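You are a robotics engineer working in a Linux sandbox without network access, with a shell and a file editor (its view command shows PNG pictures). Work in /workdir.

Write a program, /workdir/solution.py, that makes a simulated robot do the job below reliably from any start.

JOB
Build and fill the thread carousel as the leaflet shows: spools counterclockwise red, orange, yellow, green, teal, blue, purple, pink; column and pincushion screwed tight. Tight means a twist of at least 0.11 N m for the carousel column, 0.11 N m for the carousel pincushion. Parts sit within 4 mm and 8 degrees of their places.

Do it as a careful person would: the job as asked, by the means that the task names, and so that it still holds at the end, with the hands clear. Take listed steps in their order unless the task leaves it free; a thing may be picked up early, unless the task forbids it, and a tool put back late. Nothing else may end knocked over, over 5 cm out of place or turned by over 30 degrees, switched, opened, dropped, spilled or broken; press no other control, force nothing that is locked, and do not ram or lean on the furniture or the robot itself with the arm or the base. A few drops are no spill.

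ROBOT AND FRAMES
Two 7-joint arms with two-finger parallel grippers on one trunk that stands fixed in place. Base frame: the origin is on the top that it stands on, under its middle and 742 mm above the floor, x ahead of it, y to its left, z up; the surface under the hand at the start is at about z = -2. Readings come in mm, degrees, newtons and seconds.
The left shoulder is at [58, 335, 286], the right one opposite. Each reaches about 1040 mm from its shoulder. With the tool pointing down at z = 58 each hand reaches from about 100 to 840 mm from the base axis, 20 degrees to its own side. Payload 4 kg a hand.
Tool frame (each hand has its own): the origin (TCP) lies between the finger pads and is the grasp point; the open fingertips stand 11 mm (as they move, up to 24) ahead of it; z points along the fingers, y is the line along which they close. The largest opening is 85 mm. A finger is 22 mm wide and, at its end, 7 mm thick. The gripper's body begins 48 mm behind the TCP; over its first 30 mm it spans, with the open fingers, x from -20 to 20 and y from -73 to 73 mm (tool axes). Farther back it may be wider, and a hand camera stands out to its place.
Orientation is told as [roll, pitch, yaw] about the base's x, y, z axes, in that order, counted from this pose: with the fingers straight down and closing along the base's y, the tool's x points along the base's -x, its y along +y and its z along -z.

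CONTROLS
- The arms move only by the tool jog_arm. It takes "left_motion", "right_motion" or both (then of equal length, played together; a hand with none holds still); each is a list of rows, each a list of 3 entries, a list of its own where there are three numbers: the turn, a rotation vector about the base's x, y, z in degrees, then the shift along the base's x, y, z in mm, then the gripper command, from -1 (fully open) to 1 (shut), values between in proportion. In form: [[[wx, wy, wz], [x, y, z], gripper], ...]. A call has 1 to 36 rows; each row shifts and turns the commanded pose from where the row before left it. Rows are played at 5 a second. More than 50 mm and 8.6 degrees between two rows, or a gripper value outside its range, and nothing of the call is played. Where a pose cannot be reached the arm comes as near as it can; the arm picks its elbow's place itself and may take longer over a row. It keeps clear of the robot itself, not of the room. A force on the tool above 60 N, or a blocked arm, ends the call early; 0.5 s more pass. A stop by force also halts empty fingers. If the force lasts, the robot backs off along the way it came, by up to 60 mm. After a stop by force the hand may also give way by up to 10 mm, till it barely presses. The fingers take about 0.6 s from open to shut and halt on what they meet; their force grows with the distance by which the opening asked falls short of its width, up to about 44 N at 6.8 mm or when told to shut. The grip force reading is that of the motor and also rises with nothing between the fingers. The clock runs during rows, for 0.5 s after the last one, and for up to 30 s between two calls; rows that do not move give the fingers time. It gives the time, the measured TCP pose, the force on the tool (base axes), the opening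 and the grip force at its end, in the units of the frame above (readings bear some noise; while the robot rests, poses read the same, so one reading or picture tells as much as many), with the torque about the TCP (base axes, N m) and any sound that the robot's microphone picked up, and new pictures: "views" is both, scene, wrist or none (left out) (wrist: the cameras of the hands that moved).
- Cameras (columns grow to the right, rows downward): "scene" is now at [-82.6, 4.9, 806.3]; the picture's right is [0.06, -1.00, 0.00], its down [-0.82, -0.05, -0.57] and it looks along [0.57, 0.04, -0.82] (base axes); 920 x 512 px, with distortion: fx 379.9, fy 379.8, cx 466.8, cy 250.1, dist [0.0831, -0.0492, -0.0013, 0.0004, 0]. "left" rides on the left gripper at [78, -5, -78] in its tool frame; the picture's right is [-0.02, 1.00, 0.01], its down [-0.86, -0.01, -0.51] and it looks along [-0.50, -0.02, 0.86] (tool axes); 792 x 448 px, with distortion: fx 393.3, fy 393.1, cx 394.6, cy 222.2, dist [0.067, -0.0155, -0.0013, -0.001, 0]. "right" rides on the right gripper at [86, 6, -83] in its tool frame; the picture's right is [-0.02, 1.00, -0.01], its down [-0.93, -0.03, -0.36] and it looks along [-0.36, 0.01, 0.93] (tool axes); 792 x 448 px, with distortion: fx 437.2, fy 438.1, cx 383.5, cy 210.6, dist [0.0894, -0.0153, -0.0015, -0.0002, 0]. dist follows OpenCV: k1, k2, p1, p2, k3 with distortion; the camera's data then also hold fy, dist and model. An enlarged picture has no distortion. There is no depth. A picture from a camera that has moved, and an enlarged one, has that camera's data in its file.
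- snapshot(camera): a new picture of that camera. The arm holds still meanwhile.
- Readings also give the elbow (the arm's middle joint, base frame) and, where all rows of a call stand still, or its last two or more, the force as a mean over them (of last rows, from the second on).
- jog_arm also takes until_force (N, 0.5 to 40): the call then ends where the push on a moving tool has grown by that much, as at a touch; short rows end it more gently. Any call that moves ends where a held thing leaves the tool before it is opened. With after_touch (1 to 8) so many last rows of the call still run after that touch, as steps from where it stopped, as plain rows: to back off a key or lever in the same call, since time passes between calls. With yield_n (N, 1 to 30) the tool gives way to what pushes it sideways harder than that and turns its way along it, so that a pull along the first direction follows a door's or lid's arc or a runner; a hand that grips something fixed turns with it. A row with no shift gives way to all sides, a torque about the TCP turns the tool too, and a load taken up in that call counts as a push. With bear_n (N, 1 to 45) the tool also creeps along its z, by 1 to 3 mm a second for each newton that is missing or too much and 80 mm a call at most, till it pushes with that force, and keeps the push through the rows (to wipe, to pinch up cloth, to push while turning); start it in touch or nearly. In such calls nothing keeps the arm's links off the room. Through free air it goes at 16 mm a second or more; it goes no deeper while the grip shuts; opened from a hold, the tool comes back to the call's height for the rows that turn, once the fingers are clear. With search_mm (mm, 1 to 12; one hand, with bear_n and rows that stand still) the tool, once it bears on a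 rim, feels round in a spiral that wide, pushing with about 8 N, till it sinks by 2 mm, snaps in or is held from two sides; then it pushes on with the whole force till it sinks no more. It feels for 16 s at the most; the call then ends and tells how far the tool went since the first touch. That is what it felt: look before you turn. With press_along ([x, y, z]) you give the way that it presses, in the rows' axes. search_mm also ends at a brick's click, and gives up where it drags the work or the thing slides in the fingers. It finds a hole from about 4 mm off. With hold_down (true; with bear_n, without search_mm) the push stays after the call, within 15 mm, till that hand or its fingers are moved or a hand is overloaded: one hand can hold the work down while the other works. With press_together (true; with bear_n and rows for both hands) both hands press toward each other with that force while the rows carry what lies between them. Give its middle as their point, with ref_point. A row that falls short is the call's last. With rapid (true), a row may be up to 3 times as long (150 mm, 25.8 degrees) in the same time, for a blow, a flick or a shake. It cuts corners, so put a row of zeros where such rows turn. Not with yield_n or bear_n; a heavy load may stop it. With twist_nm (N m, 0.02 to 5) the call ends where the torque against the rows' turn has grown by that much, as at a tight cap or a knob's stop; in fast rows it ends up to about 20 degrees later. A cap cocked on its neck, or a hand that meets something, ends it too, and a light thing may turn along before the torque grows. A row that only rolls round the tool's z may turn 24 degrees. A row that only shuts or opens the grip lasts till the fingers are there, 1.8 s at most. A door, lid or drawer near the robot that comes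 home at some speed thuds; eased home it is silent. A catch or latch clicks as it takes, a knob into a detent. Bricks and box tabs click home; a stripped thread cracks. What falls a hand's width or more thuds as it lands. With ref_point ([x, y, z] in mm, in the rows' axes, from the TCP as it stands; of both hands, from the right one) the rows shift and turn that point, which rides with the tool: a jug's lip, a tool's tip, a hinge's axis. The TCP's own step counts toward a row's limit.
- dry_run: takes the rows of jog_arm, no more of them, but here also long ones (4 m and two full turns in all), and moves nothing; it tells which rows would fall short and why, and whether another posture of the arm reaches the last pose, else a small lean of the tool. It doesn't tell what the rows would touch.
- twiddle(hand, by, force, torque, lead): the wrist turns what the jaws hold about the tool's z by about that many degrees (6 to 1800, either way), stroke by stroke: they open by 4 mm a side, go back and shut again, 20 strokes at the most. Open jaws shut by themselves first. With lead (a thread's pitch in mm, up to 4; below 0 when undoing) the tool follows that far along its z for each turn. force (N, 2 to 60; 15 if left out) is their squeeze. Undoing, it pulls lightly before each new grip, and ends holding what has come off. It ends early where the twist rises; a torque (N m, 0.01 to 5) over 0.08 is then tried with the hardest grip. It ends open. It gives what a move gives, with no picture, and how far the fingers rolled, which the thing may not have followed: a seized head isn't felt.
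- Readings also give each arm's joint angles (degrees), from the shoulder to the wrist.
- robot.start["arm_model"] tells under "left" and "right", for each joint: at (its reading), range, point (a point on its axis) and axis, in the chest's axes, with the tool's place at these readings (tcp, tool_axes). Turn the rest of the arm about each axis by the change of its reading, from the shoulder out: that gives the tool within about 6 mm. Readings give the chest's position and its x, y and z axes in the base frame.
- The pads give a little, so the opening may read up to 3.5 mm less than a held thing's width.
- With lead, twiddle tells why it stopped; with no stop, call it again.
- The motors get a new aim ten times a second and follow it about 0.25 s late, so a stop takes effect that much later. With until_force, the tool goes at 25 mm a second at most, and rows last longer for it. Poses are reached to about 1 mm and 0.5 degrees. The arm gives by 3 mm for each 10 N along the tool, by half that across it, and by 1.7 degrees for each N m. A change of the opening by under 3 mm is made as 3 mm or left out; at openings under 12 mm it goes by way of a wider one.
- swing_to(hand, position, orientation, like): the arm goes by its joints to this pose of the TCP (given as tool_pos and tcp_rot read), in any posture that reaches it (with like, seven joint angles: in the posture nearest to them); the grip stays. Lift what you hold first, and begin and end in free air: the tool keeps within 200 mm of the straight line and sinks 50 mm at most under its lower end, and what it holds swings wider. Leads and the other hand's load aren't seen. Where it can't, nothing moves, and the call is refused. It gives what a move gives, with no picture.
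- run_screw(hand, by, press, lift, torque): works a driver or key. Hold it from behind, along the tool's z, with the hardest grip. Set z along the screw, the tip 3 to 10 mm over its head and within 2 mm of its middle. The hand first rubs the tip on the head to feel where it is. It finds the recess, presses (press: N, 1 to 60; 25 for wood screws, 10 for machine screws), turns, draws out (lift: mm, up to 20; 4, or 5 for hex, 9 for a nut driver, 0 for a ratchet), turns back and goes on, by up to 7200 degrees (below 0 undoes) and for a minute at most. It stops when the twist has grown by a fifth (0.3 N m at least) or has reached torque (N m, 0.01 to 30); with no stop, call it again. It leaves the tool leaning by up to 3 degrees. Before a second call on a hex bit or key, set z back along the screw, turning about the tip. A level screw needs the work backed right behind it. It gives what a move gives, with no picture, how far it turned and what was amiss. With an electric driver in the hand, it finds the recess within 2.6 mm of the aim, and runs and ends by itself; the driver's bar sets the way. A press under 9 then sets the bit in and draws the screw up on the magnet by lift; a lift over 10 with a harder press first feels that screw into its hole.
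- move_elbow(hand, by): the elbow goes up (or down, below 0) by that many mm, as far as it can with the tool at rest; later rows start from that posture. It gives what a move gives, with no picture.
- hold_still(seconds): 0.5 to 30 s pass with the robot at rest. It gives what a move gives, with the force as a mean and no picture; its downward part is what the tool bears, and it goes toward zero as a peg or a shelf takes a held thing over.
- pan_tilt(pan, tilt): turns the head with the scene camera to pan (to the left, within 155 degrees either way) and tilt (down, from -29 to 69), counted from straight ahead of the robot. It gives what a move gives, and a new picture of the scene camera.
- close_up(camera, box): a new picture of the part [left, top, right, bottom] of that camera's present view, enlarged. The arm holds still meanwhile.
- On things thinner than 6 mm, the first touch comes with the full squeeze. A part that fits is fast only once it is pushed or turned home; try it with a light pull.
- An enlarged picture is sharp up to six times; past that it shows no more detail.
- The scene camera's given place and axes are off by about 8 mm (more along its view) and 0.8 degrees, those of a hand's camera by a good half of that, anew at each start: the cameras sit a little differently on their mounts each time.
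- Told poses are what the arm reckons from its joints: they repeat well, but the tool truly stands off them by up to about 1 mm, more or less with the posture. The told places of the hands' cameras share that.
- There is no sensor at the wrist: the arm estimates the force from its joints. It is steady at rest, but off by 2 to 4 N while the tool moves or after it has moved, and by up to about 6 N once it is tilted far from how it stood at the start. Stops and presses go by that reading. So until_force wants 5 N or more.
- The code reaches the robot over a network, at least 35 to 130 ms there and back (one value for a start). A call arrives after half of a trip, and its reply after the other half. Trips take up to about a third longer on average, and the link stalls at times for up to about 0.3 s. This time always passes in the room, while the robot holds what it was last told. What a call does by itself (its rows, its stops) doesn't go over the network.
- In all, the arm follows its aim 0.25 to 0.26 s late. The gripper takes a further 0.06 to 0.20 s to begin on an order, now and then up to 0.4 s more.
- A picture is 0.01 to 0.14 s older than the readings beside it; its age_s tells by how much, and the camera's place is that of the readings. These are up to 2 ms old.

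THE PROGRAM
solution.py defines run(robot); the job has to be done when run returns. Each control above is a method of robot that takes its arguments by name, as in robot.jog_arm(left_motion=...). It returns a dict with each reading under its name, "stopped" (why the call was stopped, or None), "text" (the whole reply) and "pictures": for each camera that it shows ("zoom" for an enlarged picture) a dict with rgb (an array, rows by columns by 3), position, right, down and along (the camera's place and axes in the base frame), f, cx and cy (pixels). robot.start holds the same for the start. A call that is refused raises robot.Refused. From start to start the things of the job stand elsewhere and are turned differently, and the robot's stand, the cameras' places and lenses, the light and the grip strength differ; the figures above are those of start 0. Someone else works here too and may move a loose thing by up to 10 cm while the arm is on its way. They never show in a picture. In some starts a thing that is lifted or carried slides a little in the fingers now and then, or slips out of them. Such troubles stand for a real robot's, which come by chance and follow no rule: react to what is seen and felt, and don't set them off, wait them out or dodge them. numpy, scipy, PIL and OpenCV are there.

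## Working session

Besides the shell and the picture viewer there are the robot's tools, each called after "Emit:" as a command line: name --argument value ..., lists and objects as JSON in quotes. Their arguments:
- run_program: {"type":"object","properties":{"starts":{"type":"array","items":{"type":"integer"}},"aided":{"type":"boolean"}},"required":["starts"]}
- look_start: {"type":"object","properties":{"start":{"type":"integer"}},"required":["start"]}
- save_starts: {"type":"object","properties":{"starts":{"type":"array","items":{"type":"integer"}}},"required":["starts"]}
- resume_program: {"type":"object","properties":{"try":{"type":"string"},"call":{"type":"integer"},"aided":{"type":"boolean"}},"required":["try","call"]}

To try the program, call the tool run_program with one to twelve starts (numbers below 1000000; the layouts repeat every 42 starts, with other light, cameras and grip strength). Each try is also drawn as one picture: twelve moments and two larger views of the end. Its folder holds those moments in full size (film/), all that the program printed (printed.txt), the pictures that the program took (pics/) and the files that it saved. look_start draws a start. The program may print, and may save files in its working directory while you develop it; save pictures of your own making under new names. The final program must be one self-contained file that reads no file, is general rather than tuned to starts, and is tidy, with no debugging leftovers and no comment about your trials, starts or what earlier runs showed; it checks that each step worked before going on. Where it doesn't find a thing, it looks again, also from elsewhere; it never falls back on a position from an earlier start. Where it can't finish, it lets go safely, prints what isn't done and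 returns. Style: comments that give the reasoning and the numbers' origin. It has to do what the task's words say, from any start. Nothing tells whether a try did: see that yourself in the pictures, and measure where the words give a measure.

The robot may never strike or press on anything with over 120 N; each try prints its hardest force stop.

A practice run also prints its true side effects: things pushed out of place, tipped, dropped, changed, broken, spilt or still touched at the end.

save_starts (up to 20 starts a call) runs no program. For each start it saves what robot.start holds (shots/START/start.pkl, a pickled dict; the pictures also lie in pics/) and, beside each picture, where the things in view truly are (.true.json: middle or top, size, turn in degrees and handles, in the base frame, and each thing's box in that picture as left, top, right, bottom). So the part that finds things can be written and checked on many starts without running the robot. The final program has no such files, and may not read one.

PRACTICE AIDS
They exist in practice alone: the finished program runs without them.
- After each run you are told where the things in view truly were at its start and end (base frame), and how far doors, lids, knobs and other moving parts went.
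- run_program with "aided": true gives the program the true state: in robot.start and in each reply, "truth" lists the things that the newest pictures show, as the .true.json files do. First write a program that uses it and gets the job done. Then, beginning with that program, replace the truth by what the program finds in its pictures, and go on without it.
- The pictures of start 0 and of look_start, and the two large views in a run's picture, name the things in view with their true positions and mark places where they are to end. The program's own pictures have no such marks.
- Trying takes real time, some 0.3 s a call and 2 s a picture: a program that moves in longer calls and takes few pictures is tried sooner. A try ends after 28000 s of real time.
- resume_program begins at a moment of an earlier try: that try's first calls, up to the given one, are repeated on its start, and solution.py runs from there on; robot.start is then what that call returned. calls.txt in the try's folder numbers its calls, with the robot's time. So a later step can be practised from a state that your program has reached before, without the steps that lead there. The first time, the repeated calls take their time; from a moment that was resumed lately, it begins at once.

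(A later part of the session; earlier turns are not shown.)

```bash
cd /workdir && cat src/30_vision.py src/40_robot.py
```

```text
# ---------------------------------------------------------------- seeing

FAINT = 0.015  # slope of log brightness per pixel that just stands out from the grain


class Picture:
    """An enlarged picture: a plain pinhole view from the pose `eye` (right, down, along)."""

    def __init__(self, data, error=Pose()):
        self.rgb = data["rgb"]
        self.f, self.centre = data["f"], np.array([data["cx"], data["cy"]])
        self.size = np.array(self.rgb.shape[1::-1])
        self.told = camera_pose(data)
        self.eye = self.told @ error
        self.covered = np.zeros(self.rgb.shape[:2], np.uint8)
        self._tones, self._strokes = {}, {}

    def project(self, points):
        q = self.eye.into(points)
        return q[..., :2] / np.maximum(q[..., 2:], 1.0) * self.f + self.centre

    def ray(self, pixels):
        q = (np.asarray(pixels) - self.centre) / self.f
        return q @ self.eye.R[:, :2].T + self.eye.axis

    def on_level(self, pixels, z):
        ray = self.ray(pixels)
        return self.eye.p + ray * (z - self.eye.p[2]) / ray[..., 2:]

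    def scale(self, point):
        """Pixels to the millimetre at that point."""
        return self.f / max(self.eye.into(point)[2], 1.0)

    def shows(self, pixels):
        inside = ((pixels > 3) & (pixels < self.size - 4)).all(-1)
        u, v = np.clip(pixels, 0, self.size - 1).astype(int).T
        return inside & (self.covered[v, u] == 0)

    def cover(self, points):
        """Marks what lies behind a convex body with these corners as not to be used."""
        hull = cv2.convexHull(np.clip(self.project(points), -2e4, 2e4).astype(np.int32))
        cv2.fillConvexPoly(self.covered, hull, 1)

    def tones(self, shrink=1):
        """Log brightness, so that an edge counts the same in the shade as in the light."""
        if shrink not in self._tones:
            smooth = cv2.GaussianBlur(self.rgb.astype(np.float32), (0, 0), 0.5 * shrink + 0.3)
            self._tones[shrink] = np.log(smooth + 30.0)
        return self._tones[shrink]

    def strokes(self, shrink, faint=FAINT):
        """Edge directions as doubled angles, of length 1 on a clear edge, on a coarser grid."""
        if (shrink, faint) not in self._strokes:
            tones = self.tones(shrink)[::shrink, ::shrink]
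            gx, gy = (cv2.Scharr(tones, -1, *d) / 32 for d in ((1, 0), (0, 1)))
            field = np.dstack([(gx * gx - gy * gy).mean(2), 2 * (gx * gy).mean(2)])
            field /= (gx * gx + gy * gy).mean(2)[..., None] + shrink * faint ** 2
            field[self.covered[::shrink, ::shrink] > 0] = 0
            self._strokes[shrink, faint] = field
        return self._strokes[shrink, faint]


def camera_pose(data):
    axes = np.array([data["right"], data["down"], data["along"]]).T
    return Pose(data["position"], Rotation.from_matrix(axes).as_matrix())


def trace(picture, shape, pose, spacing, others=()):
    """The shape's lines in the picture: own points, pixels, normals and weights."""
    step = spacing / picture.scale(pose.out(shape.middle))
    own, tangents, weights = shape.outline(pose.into(picture.eye.p), step)
    points = pose.out(own)
    pixels = picture.project(points)
    along = picture.project(pose.out(own + 0.01 * step * tangents)) - pixels
    seen = picture.shows(pixels)
    for other in others:
        seen[seen] = ~other.shape.hides(other.pose.into(points[seen]), other.pose.into(picture.eye.p))
    weights = weights * np.minimum(norm(along) / (0.01 * spacing), 1.0)
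    return own[seen], pixels[seen], unit(along[seen, ::-1] * [1, -1]), weights[seen]


def in_line(picture, shape, pose, others):
    """Those of the others that may hide some of the shape."""
    eye, middle = picture.eye.p, pose.out(shape.middle)
    sight = middle + unit(eye - middle) * np.arange(0, min(norm(eye - middle), 300), 5.0)[:, None]
    return [other for other in others if other.distance(sight).min() < shape.reach]


def edges_across(picture, pixels, normals, span):
    """Up to five edges on each normal within `span` pixels: their offsets and how sure (0..1)."""
    shrink = max(1, int(span / 10))
    offsets = np.arange(-int(span / shrink) - 2, int(span / shrink) + 3) * shrink
    tangents = normals[:, ::-1] * [1, -1]
    line = pixels[:, None] + offsets[:, None] * normals[:, None]
    left, mid, right = (
        cv2.remap(picture.tones(shrink), (line + k * shrink * tangents[:, None]).astype(np.float32),
                  None, cv2.INTER_LINEAR, borderMode=cv2.BORDER_REPLICATE) for k in (-1.5, 0, 1.5))
    mean = (left + mid + right) / 3
    across = (((mean[:, 2:] - mean[:, :-2]) / 2) ** 2).mean(2)
    along = (((right - left)[:, 1:-1] / 3) ** 2).mean(2)
    slope = np.sqrt(across)
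    a, b, c = slope[:, :-2], slope[:, 1:-1], slope[:, 2:]
    sure = (across / (across + 8 * along + FAINT ** 2))[:, 1:-1] ** 2 * ((b > a) & (b >= c))
    where = offsets[2:-2] + shrink * np.clip((c - a) / (2 * (2 * b - a - c) + 1e-9), -0.5, 0.5)
    best = np.argsort(-sure / (1 + np.abs(where) / span), 1)[:, :5]
    return np.take_along_axis(where, best, 1), np.take_along_axis(sure, best, 1)


class Fit:
    """A pose found in pictures. `score` is the share of the shape's lines that lie on edges,
    `length` how much line was in view (mm), and `matches` holds the matched points
    with their normals, their places along these, the trust in them and their weights."""

    def __init__(self, shape, pose, score=0.0, length=0.0, matches=()):
        self.shape, self.pose, self.score, self.length, self.matches = shape, pose, score, length, matches

    @property
    def pin_score(self):
        """The score of a turntable's pins and their loads alone: all that is over the disc and outside the hub."""
        if not self.matches:
            return 0.0
        own, _, _, trust, weights = self.matches
        pins = (own[:, 2] > 8.5) & (norm(own[:, :2]) > 28)
        return trust[pins].sum() / (weights[pins].sum() + 5)


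def refine(pictures, shape, pose, slack=2.0, tilt=20.0, height=20.0, others=(), prior=None):
    """Draws the shape's lines onto the edges of the pictures, from up to `slack` mm away.

    `tilt` (degrees) and `height` (mm) tell how far the pose is expected to differ in these
    from `prior`, which is the starting pose unless given.
    """
    prior = prior or pose
    stiffness = np.diag(1 / np.array([tilt, tilt, 30.0, 30.0, 30.0, height]) ** 2)
    finest = max(picture.scale(pose.out(shape.middle)) for picture in pictures)
    hiding = [in_line(picture, shape, pose, others) for picture in pictures]
    rounds = max(2, int(np.log2(max(slack * finest, 1.0))) + 1)
    for blur in np.geomspace(slack, 1.0 / finest, rounds).tolist() + [1.0 / finest]:
        middle = pose.out(shape.middle)
        found = []
        for picture, others in zip(pictures, hiding):
            scale = picture.scale(middle)
            spacing = np.clip(scale * shape.reach / 30, 3.0, 8.0)
            own, pixels, normals, weights = trace(picture, shape, pose, spacing, others)
            if len(own) < 12:
                continue
            width = max(blur * scale, 1.0)
            points = pose.out(own)
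            q = picture.eye.into(points)
            pull = np.c_[normals, -(normals * q[:, :2]).sum(1) / q[:, 2]] * picture.f / q[:, 2:]
            pull = pull @ picture.eye.R.T
            jacobian = np.c_[np.radians(np.cross(points - middle, pull)), pull]
            found.append((jacobian, *edges_across(picture, pixels, normals, 2.5 * width), weights,
                          np.full(len(own), width), weights * spacing / scale,
                          own, normals, (pixels * normals).sum(1)))
        if not found:
            return Fit(shape, pose)
        jacobian, offsets, sure, weights, widths, lengths, own, normals, places = map(np.concatenate, zip(*found))
        drift = np.r_[swing(prior.axis, pose.axis), middle - prior.out(shape.middle)]
        step = np.zeros(6)
        for narrowing in (1.0, 1.0, 0.85, 0.85, 0.7, 0.7):
            width = np.maximum(widths * narrowing, 1.0)
            near = sure * np.exp(-0.5 * ((offsets - (jacobian @ step)[:, None]) / width[:, None]) ** 2)
            aim = (near * offsets).sum(1) / (near.sum(1) + 1e-9)
            trust = weights * near.max(1)
            # Neighbouring points share their errors, so a point counts as a tenth of a measurement.
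            weighted = jacobian.T * (0.1 * trust / width ** 2)
            step = np.linalg.solve(weighted @ jacobian + stiffness, weighted @ aim - stiffness @ drift)
        if not shape.period:
            step[:3] -= pose.axis * (step[:3] @ pose.axis)
        pose = pose.turned(step[:3], middle).shifted(step[3:])
    return Fit(shape, pose, trust.sum() / weights.sum(), lengths.sum(), (own, normals, places + aim, trust, weights))


def sweep(picture, shape, pose, span, grain, others=()):
    """Slides the shape's lines over the picture by up to `span` mm, in steps of about
    `grain` mm. Gives the map of their agreement with its edges, and its step in pixels."""
    scale = picture.scale(pose.out(shape.middle))
    shrink = max(1, int(round(scale * grain)))
    reach = int(span * scale / shrink) + 1
    _, pixels, normals, weights = trace(picture, shape, pose, 1.5 * shrink, others)
    if len(pixels) < 12:
        return np.zeros((1, 1)), shrink
    cells = np.round(pixels / shrink).astype(int)
    low, high = cells.min(0), cells.max(0) + 1
    stencil = np.zeros((*(high - low)[::-1], 2), np.float32)
    nx, ny = normals.T
    np.add.at(stencil, tuple((cells - low).T[::-1]), np.c_[nx * nx - ny * ny, 2 * nx * ny] * weights[:, None])
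    field = cv2.copyMakeBorder(picture.strokes(shrink), *[reach + 1] * 4, cv2.BORDER_CONSTANT)
    window = field[low[1] + 1:high[1] + 2 * reach + 1, low[0] + 1:high[0] + 2 * reach + 1]
    return cv2.matchTemplate(window, stencil, cv2.TM_CCORR) / weights.sum(), shrink


def slide(picture, shape, pose, span, grain=1.0, others=()):
    """The best agreement of a sweep, and the pose, at the same height, that has it."""
    agreement, shrink = sweep(picture, shape, pose, span, grain, others)
    _, best, _, cell = cv2.minMaxLoc(agreement)
    middle = pose.out(shape.middle)
    pixel = picture.project(middle) + (np.array(cell) - len(agreement) // 2) * shrink
    return best, pose.shifted(picture.on_level(pixel, middle[2]) - middle)


def locate(pictures, shape, guesses, span, grain=1.5, best=3, others=(), **priors):
    """The best fit from these guesses, each up to `span` mm off; they are sifted in the first picture."""
    hiding = in_line(pictures[0], shape, guesses[0], others)
    tries = sorted((slide(pictures[0], shape, guess, span, grain, hiding) for guess in guesses), key=lambda t: -t[0])
    fits = [refine(pictures, shape, pose, 2 * grain, others=others, **priors) for _, pose in tries[:best]]
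    return max(fits, key=lambda fit: fit.score)


def calibrate(sightings, error, leeway):
    """Finds a camera's mounting error from fits of things at known places.

    `sightings` lists (picture, fit, place). All places may be off together by about `leeway` mm.
    Gives the error, that shift, and the worst picture's mean miss in mm.
    """
    def misses(x):
        for picture, fit, place in sightings:
            picture.eye = picture.told @ Pose(x[:3], turn(x[3:6]))
            own, normals, places, trust, _ = fit.matches
            pixels = picture.project(place.out(own) + x[6:])
            yield ((pixels * normals).sum(1) - places) * np.sqrt(trust) / picture.scale(place.p)

    # The cameras sit within about 8 mm and 0.8 degrees of their told poses.
    spread = np.repeat([8.0, 0.8, leeway], 3)
    start = np.r_[error.p, rotvec_of(error.R), 0, 0, 0]
    x = least_squares(lambda x: np.concatenate([*misses(x), 0.5 * x / spread]), start, loss="soft_l1").x
    return Pose(x[:3], turn(x[3:6])), x[6:], max(np.abs(miss).mean() for miss in misses(x))


# ---------------------------------------------------------------- the robot

class Trouble(Exception):
    """A step did not work out; the job takes stock and tries again."""


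DOWN = np.diag([-1.0, 1.0, -1.0])         # the tool's axes at roll = pitch = yaw = 0
UPPER_ARM, FOREARM, HAND = 421, 314, 310  # mm between the joints, from robot.start["arm_model"]
HOME_JOINTS = [-27, 11, 0, 95, 0, 74, 27]   # either arm at its home pose, with the elbow up
WIDEST = 85.0
PITCH = 1.25                              # mm; both threads are M8
TIGHT, TIGHTEN = 0.11, 0.22               # N m: what the job asks, and twice that for the reading's noise
TOUCH = 9.0                               # N; the force reading wanders by up to 4 N in a move


def attitude(yaw, back=UP):
    """The tool's axes at this yaw, with the wrist in the direction `back` from the fingers."""
    return turn(swing(UP, back)) @ turn(UP * yaw) @ DOWN


def lean_and_yaw(R):
    lean = swing(UP, -R[:, 2])
    return lean, bearing((turn(-lean) @ R @ DOWN)[:, 0])


def tip_reach(opening):
    """How far the fingertips stand ahead of the TCP: they swing on 57.5 mm links, from 11 to 24 mm."""
    return np.sqrt(57.5 ** 2 - (opening / 2 - 5.7) ** 2) - 33.0


def finger_boxes(opening):
    """Both fingers as boxes (low and high corner, tool frame): the pad, then its rib and links in steps."""
    inner, tip = opening / 2, tip_reach(opening)
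    steps = [(11, 8, 0, 38), (8, 15, 4, 14), (11, 21, 14, 25), (14, 27, 25, 36), (20, 33, 36, 55)]
    boxes = [[(-x, inner, tip - far), (x, inner + thick, tip - near)] for x, thick, near, far in steps]
    boxes = np.array(boxes + [[(-20, 8, -95), (20, 75, tip - 55)]], float)
    mirrored = boxes.copy()
    mirrored[:, :, 1] = -boxes[:, ::-1, 1]
    return np.concatenate([boxes, mirrored])


# The palm, the gripper's body, the wrist, and the housings on its two sides, each with some mm to spare.
HAND_BOXES = np.array([[(-20, -40, -64), (20, 40, -58)], [(-40, -45, -140), (40, 45, -62)],
                       [(-52, -52, -360), (52, 52, -125)], [(-74, -24, -140), (-35, 24, -80)],
                       [(30, -50, -178), (90, 50, -128)]], float)


def corners(boxes):
    choice = np.array(list(itertools.product((0, 1), repeat=3)))
    return np.reshape(boxes, (-1, 2, 3))[:, choice, [0, 1, 2]].reshape(-1, 3)


class Camera:
    """Takes enlarged pictures. `error` leads from its told pose to its true one."""

    def __init__(self, robot, name):
        self.robot, self.name = robot, name
        self.lens = robot.start["pictures"][name]
        self.size = np.array(self.lens["rgb"].shape[1::-1])
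        self.told = camera_pose(self.lens)
        self.error = Pose()

    def shoot(self, points):
        """A picture just wide enough for these points, enlarged six times at most."""
        q = (self.told @ self.error).into(points)
        flat = np.clip(q[:, :2] / np.maximum(q[:, 2:], 1.0), -1.3, 1.3)
        r2 = np.minimum((flat ** 2).sum(1, keepdims=True), 1.5)
        k1, k2 = self.lens["dist"][:2]
        pixels = flat * (1 + k1 * r2 + k2 * r2 ** 2) * self.lens["f"] + [self.lens["cx"], self.lens["cy"]]
        low, high = np.clip(pixels.min(0), 0, self.size), np.clip(pixels.max(0), 0, self.size)
        half = self.size / 2 * np.clip(((high - low) / self.size).max(), 1 / 6, 1.0)
        centre = np.clip((low + high) / 2, half, self.size - half)
        box = np.r_[centre - half, centre + half].round(2).tolist()
        return Picture(self.robot.close_up(camera=self.name, box=box)["pictures"]["zoom"], self.error)


def ball(centre, radius):
    return centre + radius * unit([d for d in itertools.product((-1, 0, 1), repeat=3) if any(d)])


class Arm:
    """One arm with its gripper and camera. `aim` is the commanded pose, `tool` the measured one.
    `load` is the part in the fingers, if any, and `held` its pose in the tool frame."""

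    def __init__(self, robot, side):
        self.robot, self.side = robot, side
        self.home = Pose([400, 500 if side == "left" else -500, 300], attitude(180))
        self.shoulder = np.add(robot.start["chest position"], robot.start["arm_model"][side]["point"][1])
        self.camera = Camera(robot, side)
        self.mount, self.load, self.held = Pose(), None, Pose()
        self.read(robot.start)
        self.mount = self.tool.inverse() @ camera_pose(self.camera.lens)
        self.read(robot.start)
        self.aim, self.grip = self.tool, -1.0

    def read(self, reply):
        def get(name):
            return np.array(reply[f"{self.side}_{name}"], float)
        self.tool = Pose(get("tool_pos"), Rotation.from_euler("xyz", get("tcp_rot"), degrees=True).as_matrix() @ DOWN)
        self.opening, self.force, self.torque = float(get("opening")), get("wrist_force"), get("torque")
        self.joints, self.elbow = get("joint angles"), get("elbow")
        self.camera.told = self.tool @ self.mount
        if self.load:
            self.load.pose = self.tool @ self.held
        return reply

    @property
    def eye(self):
        """The camera's true pose in the tool frame."""
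        return self.mount @ self.camera.error

    def boxes(self, opening):
        camera = [[(35, self.eye.p[1] - 20, -128), self.eye.p + [24, 20, 9]]]
        return np.concatenate([finger_boxes(opening), HAND_BOXES, camera])

    def posture(self, tool):
        """Elbow, wrist, wrist bend and wrist twist (joints 6 and 7) with the elbow straight up."""
        wrist = tool.p - HAND * tool.axis
        span = min(norm(wrist - self.shoulder), UPPER_ARM + FOREARM - 0.1)
        out = unit(wrist - self.shoulder)
        foot = (span ** 2 + UPPER_ARM ** 2 - FOREARM ** 2) / (2 * span)
        elbow = self.shoulder + foot * out + np.sqrt(max(UPPER_ARM ** 2 - foot ** 2, 0)) * unit(UP - out * out[2])
        forearm = unit(wrist - elbow)
        return elbow, wrist, angle(forearm, tool.axis), bearing(forearm @ tool.R)

    def stretch(self, tool):
        """How far the wrist is from the ends of its reach (735 mm at most): 1 or more is comfortable, 0 the limit."""
        span = norm(tool.p - HAND * tool.axis - self.shoulder)
        return min((725 - span) / 25, (span - 230) / 50)

    def ease(self, tool):
        """The same for all of the arm: the wrist bends by 117 degrees at most, and twists by 175."""
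        _, _, bend, twist = self.posture(tool)
        return min(self.stretch(tool), (112 - bend) / 10, (bend - 15) / 15, (160 - abs(twist)) / 25)

    def strain(self, tool):
        """Ranks poses: low for those that are comfortable and near the present one."""
        return abs(self.posture(tool)[3] - self.posture(self.aim)[3]) / 150 - min(self.ease(tool), 1.5)

    def way(self, start, end, stride=40.0):
        """Poses from one to the other, a row apart, turning the way that the wrist allows."""
        (lean0, yaw0), (lean1, yaw1) = lean_and_yaw(start.R), lean_and_yaw(end.R)
        free = self.posture(end)[3] - self.posture(start)[3]
        free += bearing(end.p - self.shoulder) - bearing(start.p - self.shoulder)
        spin = free + wrap(yaw1 - yaw0 - free)
        # The pace swells and fades (1.4 times the mean at most); a row may turn 8.6 degrees.
        count = int(1.4 * max(norm(end.p - start.p) / stride, np.hypot(spin, 1.5 * norm(lean1 - lean0)) / 7.5)) + 1
        time = np.arange(1, count + 1) / count
        return [Pose(start.p + s * (end.p - start.p),
                     turn(lean0 + s * (lean1 - lean0)) @ turn(UP * (yaw0 + s * spin)) @ DOWN)
                for s in time - 0.4 * np.sin(2 * np.pi * time) / (2 * np.pi)]

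    def play(self, poses, **options):
        """Plays the poses as rows. Tells whether they all ran, with no stop and none out of reach."""
        for first in range(0, len(poses), 36):
            chunk = poses[first:first + 36]
            rows = [[rotvec_of(b.R @ a.R.T).tolist(), (b.p - a.p).tolist(), self.grip]
                    for a, b in zip([self.aim] + chunk, chunk)]
            self.reply = self.read(self.robot.jog_arm(**{f"{self.side}_motion": rows}, **options))
            self.aim = chunk[-1]
            if self.load and self.opening < HOLDS[self.load.shape][0] - 7:
                lost, self.load, self.aim = self.load, None, self.tool
                raise Trouble(f"the {lost} slipped out of the fingers")
            short = self.reply["stopped"] or "out of reach" in self.reply["text"]
            # A stop resets the commanded pose; in free air the arm is within 1 mm and 0.5 degrees of it.
            if short or norm(self.aim.p - self.tool.p) > 4 or norm(rotvec_of(self.aim.R.T @ self.tool.R)) > 2:
                self.aim = self.tool
                return False
        return True

    def go(self, *targets, stride=40.0, **options):
        poses = []
        for target in targets:
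            poses += self.way(poses[-1] if poses else self.aim, target, stride)
        return self.play(poses, **options)

    def move(self, *targets, stride=40.0):
        """A move through free air, ending at rest so that pictures agree with the readings."""
        if not self.go(*targets, targets[-1], stride=stride):
            raise Trouble(f"the {self.side} hand did not get to {targets[-1].p.round()}")

    def feel(self, target, slow=0.0):
        """A straight move that ends at a touch. Its first `slow` mm and its last 3 are crept,
        as a stop comes a quarter of a second late. Tells whether the tool got within 2.5 mm."""
        length = norm(target.p - self.aim.p)
        marks = [0.0]
        while marks[-1] < length:
            marks.append(marks[-1] + (4.5 if slow <= marks[-1] < length - 7 else 1.5))
        self.play([target.shifted(unit(self.aim.p - target.p) * max(length - mark, 0)) for mark in marks],
                  until_force=TOUCH)
        return norm(self.tool.p - target.p) < 2.5

    def trim(self, target):
        """Comes down to the target in three steps, taking out the millimetre by which the joints stick."""
        for share in (1 / 3, 1 / 2, 1):
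            miss = target.p - self.tool.p
            self.play([Pose(self.aim.p + miss * [0.8, 0.8, share], target.R)])

    def jaws(self, opening):
        self.grip = float(np.clip(1 - 2 * opening / WIDEST, -1, 1))
        self.play([self.aim] * 2)

    def twiddle(self, degrees):
        """Turns a screwed part in (or out, below 0) until it is tight or has turned that far. Gives how far it turned."""
        rolled = 0.0
        for _ in range(5):  # a call lasts a minute, or two and a half turns, at most
            way = float(np.sign(degrees))
            reply = self.read(self.robot.twiddle(hand=self.side, by=way * min(abs(degrees) - rolled, 1800),
                                                 force=15, torque=TIGHTEN, lead=way * PITCH))
            rolled += abs(reply["fingers rolled"])
            log(f"   twiddle {rolled} {reply['stopped']} at {self.tool.p}", level=2) #DEV
            if reply["stopped"] or rolled > abs(degrees) - 30:
                break
        self.aim, self.grip = self.tool, 1 - 2 * self.opening / WIDEST
        return rolled

    def twist(self):
        """The twist that the part between the open fingers withstands. The reading's offset
        stays put while the arm rests, so the twist is what vanishes when the fingers let go."""
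        opening, start = self.opening, self.aim
        self.play([start.turned(start.axis * -a, start.p) for a in (3, 6)])
        self.jaws(0)
        self.play([start.turned(start.axis * -a, start.p) for a in (4, 2, 0)])
        held = self.torque[2]
        self.jaws(opening)
        log(f"   twist {held - self.torque[2]:.2f}", level=2) #DEV
        return held - self.torque[2]

    def raise_elbow(self):
        """The elbow drifts sideways over many moves; up is where `posture` expects it."""
        elbow = self.posture(self.tool)[0]
        if norm(elbow - self.elbow) > 90:
            self.read(self.robot.move_elbow(hand=self.side, by=float(elbow[2] - self.elbow[2] + 5)))

    def unwind(self):
        """At home: takes the posture that has all joints far from their ends, if the shoulder is wound up."""
        if np.abs(self.joints - HOME_JOINTS).max() > 50:
            self.read(self.robot.swing_to(hand=self.side, position=self.home.p.tolist(),
                                          orientation=[0, 0, 180], like=HOME_JOINTS))
            self.aim = self.tool

    def view(self, point, distance, twist=0.0, back=UP):
        """The tool pose that puts the point in the middle of the picture, at that distance."""
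        R = attitude(bearing(point - self.shoulder) + 180 + twist, back)
        return Pose(point - R @ self.eye.out(UP * distance), R)

    def shoot(self, points):
        picture = self.camera.shoot(points)
        for box in finger_boxes(self.opening):
            if box[0, 2] > -90:
                picture.cover(self.tool.out(corners(box + [[-0.7], [0.7]])))
        return picture
```

```bash
cd /workdir && cat src/50_bench.py src/55_find.py src/60_plan.py
```

```text
# ---------------------------------------------------------------- the bench

class Part:
    def __init__(self, shape, pose, colour=None):
        self.shape, self.pose, self.colour = shape, pose, colour

    def __str__(self):
        return f"{self.colour} {self.shape.name}" if self.colour else self.shape.name

    @property
    def middle(self):
        return self.pose.out(self.shape.middle)

    @property
    def skin(self):
        return self.pose.out(self.shape.skin)

    def distance(self, points):
        """How far the points are from the cylinder round this part; below 0 inside it."""
        own = self.pose.into(points) - self.shape.middle
        return outside(np.stack([norm(own[..., :2]) - self.shape.radius,
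                                 np.abs(own[..., 2]) - self.shape.height / 2], -1))


def outside(excess):
    """The signed distance from a box, given by how much each coordinate lies beyond it."""
    return norm(np.maximum(excess, 0)) + np.minimum(excess.max(-1), 0)


def clearance(tool, boxes, parts, least=30.0):
    """The least distance of the hand from these parts, if it is under `least`."""
    centres, halves = boxes.mean(1), np.ptp(boxes, axis=1) / 2
    for part in parts:
        near = outside(np.abs(tool.into(part.middle) - centres) - halves) < part.shape.reach + least
        if least > 0 and near.any():
            points = tool.into(part.skin)
            low, high = boxes[near, 0].min(0) - least, boxes[near, 1].max(0) + least
            points = points[((points > low) & (points < high)).all(1)]
            least = outside(np.abs(points[:, None] - centres[near]) - halves[near]).min(initial=least)
    return least


def gap(part, parts, least=30.0):
    """The least distance of one part from these others, if it is under `least`."""
    near = [other for other in parts if part.distance(other.middle) < other.shape.reach + least]
    return min([least] + [part.distance(other.skin).min() for other in near])


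class Bench:
    """What is known of the work place. `built` is the carousel so far, base first.
    `loose` is None until the other parts have been looked for."""

    def __init__(self, mat, easel, base):
        self.mat, self.easel, self.built, self.loose = mat, easel, [base], None

    @property
    def parts(self):
        return self.built + (self.loose or [])

    def besides(self, *parts):
        return [part for part in self.parts if part not in parts]

    def off_mat(self, points):
        return outside(np.abs(self.mat.pose.into(points)[..., :2]) - MAT_HALF)

    def floor(self, points):
        """The height of the mat or the table under the points."""
        return self.mat.pose.p[2] - MAT_THICKNESS * (self.off_mat(points) > 0)

    def levels(self, point):
        """The heights on which a part seen near this point may rest."""
        return set(self.floor(ball(point, 30)))

    def off_easel(self, points):
        x, y, z = np.moveaxis(self.easel.pose.into(points), -1, 0)
        return outside(np.stack([0.866 * x + 0.5 * z - 3, np.abs(y) - EASEL_HALF, z - EASEL_HEIGHT], -1))

    def headroom(self, points):
        """The least distance of the points from mat, table and easel, and from parts not yet seen."""
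        unseen = COLUMN.height if self.loose is None else 0.0
        return min((points[:, 2] - self.floor(points)).min() - unseen, self.off_easel(points).min() - 3)

    def room(self, tool, boxes):
        """The least distance of the hand from mat, table and easel."""
        return clearance(tool, boxes, [self.mat, self.easel], min(30.0, self.headroom(tool.out(corners(boxes)))))

    def orient(self, part):
        """Of two like ends, the top is the upper one or, on a part that toppled off the mat, the outer one."""
        axis = part.pose.axis
        outward = self.off_mat(part.middle + axis) - self.off_mat(part.middle)
        if part.shape.reversible and axis[2] + 0.4 * outward < 0:
            part.pose = part.pose @ Pose(UP * part.shape.height, DOWN)

    def cells(self):
        """The mat and the table round it in six overlapping boxes, each by its corners."""
        return [self.mat.pose.out(corners(np.array([[x - 135, y - 195, -10], [x + 135, y + 195, 20]])))
                for y in (310, 0, -310) for x in (-95, 105)]


# ---------------------------------------------------------------- finding the parts

def relocate(pictures, part, span, depth, others=()):
    """Finds an upright part again, up to `span` mm aside and `depth` higher or lower."""
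    guesses = [part.pose.shifted(UP * z) for z in np.linspace(-depth, depth, 2 * int(depth / 4) + 1) if depth >= 4]
    return locate(pictures, part.shape, guesses or [part.pose], span, others=others, tilt=3.0, height=depth)


def find_large(wide, shape, z, pictures=()):
    """Finds the base or a turntable anywhere in the wide picture: first its disc, then its pins."""
    guesses = [Pose([x, y, z]) for x in range(350, 700, 100) for y in range(-500, 501, 100)]
    disc = locate([wide], shape, guesses, 60, best=1, tilt=3.0, height=3.0).pose
    guesses = [Pose(disc.p, disc.R @ turn(UP * yaw)) for yaw in range(0, shape.period or 1, 3)]
    return locate([wide, *best_views(pictures, disc.p)], shape, guesses, 10, tilt=10.0, height=3.0)


def find_furniture(wide, z):
    """The mat and the leaflet's easel, given the height of the mat."""
    found = []
    for wire, height, ahead, aside, yaws in ((MAT, z, (420, 600), (-140, 200), range(-14, 15)),
                                             (EASEL, z - MAT_THICKNESS, (190, 400), (-140, 160), range(-26, 27, 2))):
        guesses = [Pose([x, y, height], turn(UP * yaw))
                   for x in range(*ahead, 40) for y in range(*aside, 45) for yaw in yaws]
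        fit = locate([wide], wire, guesses, 25, 2.5, 5, tilt=0.01, height=0.01)
        if fit.score < 0.15:
            raise Trouble(f"the {wire.name} is not in view")
        log(wire.name, round(fit.score, 2), fit.pose.p) #DEV
        found.append(Part(wire, fit.pose))
    return found


def busy_spots(picture, bench, known):
    """Places on the bench where edges run in many directions and no known part accounts for them."""
    shrink, z = 2, bench.mat.pose.p[2] + 8
    field = picture.strokes(shrink, 4 * FAINT).copy()
    pixels = np.dstack(np.meshgrid(*map(np.arange, field.shape[1::-1]))) * shrink
    places = picture.on_level(pixels, z)
    scale = picture.scale(picture.on_level(picture.size / 2, z)) / shrink
    for part in [*known, bench.easel]:
        if picture.eye.into(part.skin)[:, 2].min() > 20:
            hull = cv2.convexHull((picture.project(part.skin) / shrink).round().astype(np.int32))
            cv2.fillConvexPoly(field, hull, (0, 0))
            cv2.polylines(field, [hull], True, (0, 0), int(5 * scale) + 1)
    field[bench.off_mat(places) > 130] = 0
    # Along a straight edge the strokes agree; round a small part they cancel.
    busy = cv2.GaussianBlur(norm(field), (0, 0), 8 * scale) - norm(cv2.GaussianBlur(field, (0, 0), 8 * scale))
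    peaks = (busy > 0.08) & (busy == cv2.dilate(busy, np.ones((int(20 * scale) | 1,) * 2)))
    peaks &= (np.minimum(pixels, picture.size - pixels) > 12 * scale * shrink).all(2)
    return [(strength, picture, pixel) for strength, pixel in zip(busy[peaks], pixels[peaks])]


def stances(shape):
    """The ways other than upright in which a part comes to rest: on its side, or leaning on the mat's edge."""
    count = int(np.clip(shape.reach / 2, 8, 24))
    lying = [turn(level(b) * 90) for b in np.arange(0, 180 if shape.reversible else 360, 180 / count)]
    tilts = {SPOOL: (), COLUMN: (), RING: (15, 30), CUSHION: (20,)}.get(shape, (25, 50))
    return lying + [turn(level(b) * tilt) for tilt in tilts for b in range(0, 360, 30)]


def evidence(fit):
    """How strongly a fit speaks for its shape. Chance puts a quarter of any lines on edges,
    and does so more readily for a small shape or one of which little shows."""
    return (fit.score - 0.25) * np.sqrt(min(fit.shape.reach, fit.length / 8))


def best_views(pictures, point):
    """The pictures that show the point, one for each camera place."""
    views = {}
    for picture in sorted(pictures, key=lambda picture: angle(picture.eye.axis, point - picture.eye.p)):
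        if picture.shows(picture.project(ball(point, 12))).mean() > 0.5:
            views.setdefault(tuple(picture.eye.p.round()), picture)
    return list(views.values())[:3]


def settle(picture, pictures, shape, pose, bench, others):
    """Makes a resting pose of one that fits this picture, with the other pictures deciding on
    its depth, and on whether the part is upright after all or the other way round."""
    middle = pose.out(shape.middle)
    views = best_views(pictures, middle) or [picture]
    stands = [(np.eye(3), 1.0, 1.15)]
    if pose.tilt > 3:
        stands.append((pose.R, 15.0, 1.0))
    if pose.tilt > 60 and not shape.reversible:
        stands.append((pose.R @ DOWN, 15.0, 1.0))
    best, most = Fit(shape, pose), 0.0
    for (R, tilt, odds), floor in itertools.product(stands, bench.levels(middle)):
        rest = picture.on_level(picture.project(middle), floor - shape.lowest(R) + R[2] @ shape.middle)
        joint = refine(views, shape, Pose(rest - R @ shape.middle, R), 3.0, tilt, 0.2 + tilt / 10, others)
        # The cameras disagree by up to a millimetre, so each picture scores by itself.
        each = [refine([view], shape, joint.pose, 1.0, 1.0, 0.2, others) for view in views]
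        length = sum(fit.length for fit in each)
        score = sum(fit.score * fit.length for fit in each) / (length + 1e-9)
        if score * odds > most:
            best, most = Fit(shape, joint.pose, score, length), score * odds
    return best


def identify(picture, pixel, pictures, shapes, bench, others, upright=False):
    """The likeliest of the shapes near this pixel, judged in all pictures."""
    spot = picture.on_level(pixel, bench.mat.pose.p[2] + 8)
    fits = []
    for shape in shapes:
        guesses = []
        for R in [np.eye(3)] + ([] if upright else stances(shape)):
            middle = picture.on_level(pixel, bench.floor(spot) - shape.lowest(R) + R[2] @ shape.middle)
            guesses.append(Pose(middle - R @ shape.middle, R))
        for group in filter(None, (guesses[:1], guesses[1:])):
            fits.append(locate([picture], shape, group, 6 + shape.reach, 1.3, 5, others, tilt=15.0, height=2.0))
    likely = [fit for fit in sorted(fits, key=evidence)[-3:] if fit.score > 0.3]
    return max((settle(picture, pictures, fit.shape, fit.pose, bench, others) for fit in likely),
               key=evidence, default=Fit(fits[0].shape, fits[0].pose))


def find_parts(pictures, wanted, bench, known):
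    """Finds as many of the wanted shapes as show: first those that plainly stand upright, then the rest."""
    wanted, known, found = list(wanted), list(known), []
    for upright, needed in ((True, 1.2), (False, 0.8), (False, 0.5)):
        spots = [spot for picture in pictures for spot in busy_spots(picture, bench, known)] if wanted else []
        fits = []
        for _, picture, pixel in sorted(spots, key=lambda spot: -spot[0]):
            if not any(evidence(fit) > 1.2 and covers(picture, fit, pixel) for fit in fits):
                fits.append(identify(picture, pixel, pictures, dict.fromkeys(wanted), bench, known + [bench.mat], upright))
        for fit in sorted(fits, key=evidence, reverse=True):
            part = Part(fit.shape, fit.pose)
            part.fit=fit #DEV
            if fit.shape in wanted and evidence(fit) > needed and gap(part, known) > -2:
                wanted.remove(fit.shape)
                known.append(part)
                found.append(part)
        0 and log(upright,needed,len(spots),len(fits),len(found),['%s %.2f'%(f.shape.name[:4],evidence(f)) for f in fits if evidence(f)>.3 and gap(Part(f.shape,f.pose), known) > -2]) #DEV
    return found


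def covers(picture, fit, pixel):
    hull = cv2.convexHull(picture.project(fit.pose.out(fit.shape.skin)).astype(np.float32))
    return cv2.pointPolygonTest(hull, tuple(map(float, pixel)), True) > -3


def colour_at(picture, points, others):
    """The median colour of those of the points that show, or None."""
    seen = picture.shows(picture.project(points))
    for other in others:
        seen[seen] = ~other.shape.hides(other.pose.into(points[seen]), other.pose.into(picture.eye.p))
    u, v = picture.project(points[seen]).round().astype(int).T
    return np.median(picture.rgb[v, u], 0) + 1.0 if len(u) > 20 else None


# Hue and saturation of each spool's label and thread, against the grey mat. The labels tell the
# cool colours apart best; the warm ones bleach there in strong light, and their threads decide.
COLOURS = {"red": (5, 0.5, 6, 0.78), "orange": (32, 0.4, 20, 0.78), "yellow": (55, 0.35, 42, 0.76),
           "green": (110, 0.3, 95, 0.42), "teal": (178, 0.33, 160, 0.35), "blue": (225, 0.33, 237, 0.42),
           "purple": (283, 0.3, 292, 0.45), "pink": (345, 0.17, 356, 0.41)}


def tints(pictures, spool, bench):
    """The colours of label and thread, as two arrows of hue and saturation, averaged over the views."""
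    around = level(np.arange(0, 360, 10))
    label = np.vstack([around * r + UP * z for r in (7.5, 9.5) for z in (-0.3, 44.3)])
    thread = np.vstack([around * 14.6 + UP * z for z in range(10, 35, 3)])
    mat = bench.mat.pose.out([(x, y, 0) for x in range(-130, 131, 10) for y in range(-360, 361, 10)])
    arrows = [], []
    for picture in best_views(pictures, spool.middle):
        grey = colour_at(picture, mat, [part for part in bench.parts if part.shape.radius > 30])
        for points, found in zip((label, thread), arrows):
            colour = colour_at(picture, spool.pose.out(points), in_line(picture, SPOOL, spool.pose, bench.parts))
            if colour is not None and grey is not None:
                hue, saturation, _ = cv2.cvtColor(np.float32([[colour / grey]]), cv2.COLOR_RGB2HSV)[0, 0]
                found.append(level(hue) * saturation)
    return np.array([np.mean(found, 0) if found else np.full(3, np.nan) for found in arrows])


def name_colours(pictures, bench):
    """Shares out the colours that are not yet on the carousel among the loose spools."""
    spools = [part for part in bench.loose if part.shape is SPOOL]
    names = [name for name in COLOURS if name not in [part.colour for part in bench.built]]
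    if spools:
        table = np.reshape([COLOURS[name] for name in names], (-1, 2, 2))
        seen = np.array([tints(pictures, spool, bench) for spool in spools])
        cost = np.nansum((seen[:, None] - level(table[..., 0]) * table[..., 1:]) ** 2, (2, 3))
        for i, j in zip(*linear_sum_assignment(cost)):
            spools[i].colour = names[j]
            spools[i].margin = np.delete(cost[i], j).min(initial=9) - cost[i, j] #DEV


# ---------------------------------------------------------------- planning

# Where the pads take each part: its width there, the height of the spot on its axis that lies
# between them, and how far the fingertips go past that spot.
HOLDS = {RING: (34, 6, 3.5), LARGE: (36, 20, 8), SPOOL: (31, 24, 8), COLUMN: (26, 38, 6), SMALL: (36, 19, 7),
         BOBBIN: (21, 6, 3.5), THIMBLE: (19, 11, 6), COLLAR: (22, 8, 5), CUSHION: (46, 11, 8)}
MOST_LEAN = 53.0  # degrees; beyond this the wrist comes down to the mat


def rests(arm, shape, held):
    """The poses, on a floor at the origin, in which a part held like this can be let go so that it ends
    on its foot. If the hand needs the room, it may be tilted up to 25 degrees short of toppling."""
    back = -held.inverse().axis
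    most = np.clip(np.degrees(np.arctan2(2 * shape.radius, shape.height)) - 25, 0, angle(back, UP))
    hand = corners(arm.boxes(HOLDS[shape][0]))
    poses = [resting(shape, turn(unit(swing(back, UP)) * tilt)) for tilt in (0, most / 2, most)]
    return [pose for pose in poses if angle(pose.R @ back, UP) < MOST_LEAN
            and (pose @ held.inverse()).out(hand)[:, 2].min() > 1.0]


def resting(shape, R):
    return Pose(UP * (0.3 - shape.lowest(R)) - (R @ shape.middle) * [1, 1, 0], R)


def grips(arm, part):
    """Tool poses that would hold the part, each with a cost. A grip along its axis costs under 10,
    a slanted one from which it can be stood up under 30; with the rest it can only be laid elsewhere."""
    width, spot, depth = HOLDS[part.shape]
    tilt = part.pose.tilt if part.pose.tilt > 3 else 0.0
    R = turn(UP * bearing(part.pose.axis)) @ turn([0, tilt, 0])
    frames = [Pose(part.pose.out(UP * spot) - R[:, 2] * spot, R @ turn(UP * roll)) for roll in range(0, 360, 10)]
    slants = [0] + [sign * s for s in (10, 20, 30, 38, 45, 52, 60, 75, 90, 105, 120) for sign in (1, -1)]
    offsets = itertools.product((0, 3, -3, 6, -6), (0, 1.5, 3, 5)) if tilt else [(0, 0)]
    for (aside, shallow), slant in itertools.product(offsets, slants):
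        grip = Pose(UP * spot, turn([0, slant, 0]) @ DOWN) @ Pose([aside, 0, depth - shallow - tip_reach(width)])
        tools = [tool for tool in (frame @ grip for frame in frames)
                 if -tool.R[2, 2] > np.cos(np.radians(MOST_LEAN)) and abs(tool.R[2, 1]) < (0.1 if slant else 0.55)]
        if tools and shallow < depth:
            upright = rests(arm, part.shape, grip.inverse())
            cost = (0 if not slant else 10 + (abs(slant) + upright[0].tilt) / 10 if upright
                    else 30 + abs(abs(slant) - 90) / 10)
            yield from ((cost + abs(aside) / 3 + shallow / 2 + 2 * abs(tool.R[2, 1]), tool) for tool in tools)


def plan_grasp(arm, part, bench, others):
    """The cheapest grip that the arm reaches with room to come in: cost, tool pose and opening, or None."""
    width = HOLDS[part.shape][0]
    options = []
    for cost, tool in grips(arm, part):
        ease = min(arm.ease(tool), arm.ease(tool.shifted(-50 * tool.axis)))
        if ease > 0.2:
            cost += 1.5 * max(1.5 - ease, 0) + abs(arm.posture(tool)[3]) / 200
            # Roomy first: (extra cost, gap beside each pad, distance from other parts).
            options += [(cost + extra, tool, width + 2 * play, spare)
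                        for extra, play, spare in ((0, 7, 6.0), (1, 5, 3.0), (3, 3, 1.0))]
    for cost, tool, opening, spare in sorted(options, key=lambda option: option[0]):
        boxes = arm.boxes(opening)
        if bench.room(tool, finger_boxes(width)) > 0.8 and all(
                bench.room(pose, boxes) > 0.8 and clearance(pose, boxes, others, spare + 1) > spare
                and clearance(pose, boxes, [part], 2.0) > 1.5
                for pose in (tool.shifted(-back * tool.axis) for back in (0, 12, 28, 50))):
            return cost, tool, opening
    return None


def free_spots(part, bench):
    """Places on the mat for this part, the roomiest and nearest first."""
    half = MAT_HALF - min(part.shape.reach + 15, 60)
    spots = bench.mat.pose.out([(x, y, 0) for x in np.linspace(-half[0], half[0], 9)
                                for y in np.linspace(-half[1], half[1], 25)])
    free = np.min([norm((spots - other.middle)[:, :2]) - other.shape.radius for other in bench.besides(part)], 0)
    free = np.minimum(free, norm((spots - bench.built[0].pose.p)[:, :2]) - LARGE.radius - 15) - part.shape.radius
    order = np.argsort(0.06 * norm(spots - part.middle) - np.minimum(free, 55))
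    return spots[order][free[order] > 15]


def plan_rest(arm, bench, next_arms):
    """Where to put the held part down so that one of `next_arms` can take it better: standing
    if the grip allows that, else lying the right way for it. Gives the tool pose and opening, or None."""
    part, shape = arm.load, arm.load.shape
    others, opening = bench.besides(part), HOLDS[shape][0] + 16
    boxes = arm.boxes(opening)
    lying = resting(shape, turn(unit(swing(-arm.held.inverse().axis, UP)) * 90))
    for rest in rests(arm, shape, arm.held) + [lying]:
        turned = [Pose(R=turn(UP * yaw)) @ rest @ arm.held.inverse() for yaw in range(0, 360, 20)]
        for spot in free_spots(part, bench)[:60]:
            for tool in sorted((tool.shifted(spot) for tool in turned), key=arm.strain):
                if all(arm.ease(at) > 0.5 and bench.room(at, boxes) > 0.5 and clearance(at, boxes, others, 9.0) > 8
                       for at in (tool, tool.shifted(UP * 40), tool.shifted(-50 * tool.axis))):
                    grasps = [plan_grasp(hand, Part(shape, tool @ arm.held), bench, others) for hand in next_arms]
                    if any(grasp and grasp[0] < (30 if rest is lying else 10) for grasp in grasps):
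                        return tool, opening
                    if rest is not lying:
                        break
    return None


def plan_route(arm, target, bench):
    """Corner poses from where the hand is to the target, over everything and no higher than need be:
    what slips out of the fingers should not fall far."""
    boxes, others = arm.boxes(arm.opening), bench.besides(arm.load)

    def margin(tool):
        least = clearance(tool, boxes, others, min(15.0, bench.room(tool, boxes)))
        if arm.load and least > 0:
            carried = Part(arm.load.shape, tool @ arm.held)
            least = min(bench.headroom(carried.skin), gap(carried, others, least))
        return least

    start = arm.aim
    ends = [(end, margin(end)) for end in (start, target)]
    ease = min(0.0, arm.ease(start), arm.ease(target)) - 0.3

    def free(tool):
        # Near an end the way may be as narrow as it is there.
        wanted = min([14.0] + [least - 1.5 + 0.15 * norm((tool.p - end.p)[:2]) for end, least in ends])
        return arm.stretch(tool) > ease and margin(tool) >= wanted

    lowest = min(start.p[2], target.p[2])
    for height in np.arange(lowest, lowest + 400, 15.0):
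        route = [end.shifted(UP * (height - end.p[2])) for end in (start, target) if height > end.p[2]] + [target]
        if all(free(tool) for a, b in zip([start] + route, route) for tool in arm.way(a, b, 14.0)):
            return route
    raise Trouble(f"the {arm.side} hand has no free way to {target.p.round()}")


def plan_view(arm, point, distance, twist, sideways, bench):
    """A free, reachable tool pose for looking at the point, as near to the one asked for as can be."""
    out = unit((point - arm.shoulder) * [1, 1, 0])
    changes = itertools.product((0, 30, 70, 130), (0, 0.25, -0.25, 0.5, -0.5), (0, 35, -35, 80, -80))
    boxes = arm.boxes(arm.opening)
    for further, inward, more in sorted(changes, key=lambda c: c[0] / 60 + abs(c[1]) * 2 + abs(c[2]) / 50):
        tool = arm.view(point, distance + further, twist + more, unit(UP - inward * out + sideways * np.cross(UP, out)))
        if arm.ease(tool) > 0.6 and clearance(tool, boxes, bench.parts, bench.room(tool, boxes)) > 15:
            return tool
    raise Trouble(f"the {arm.side} hand cannot look at {point.round()}")
```

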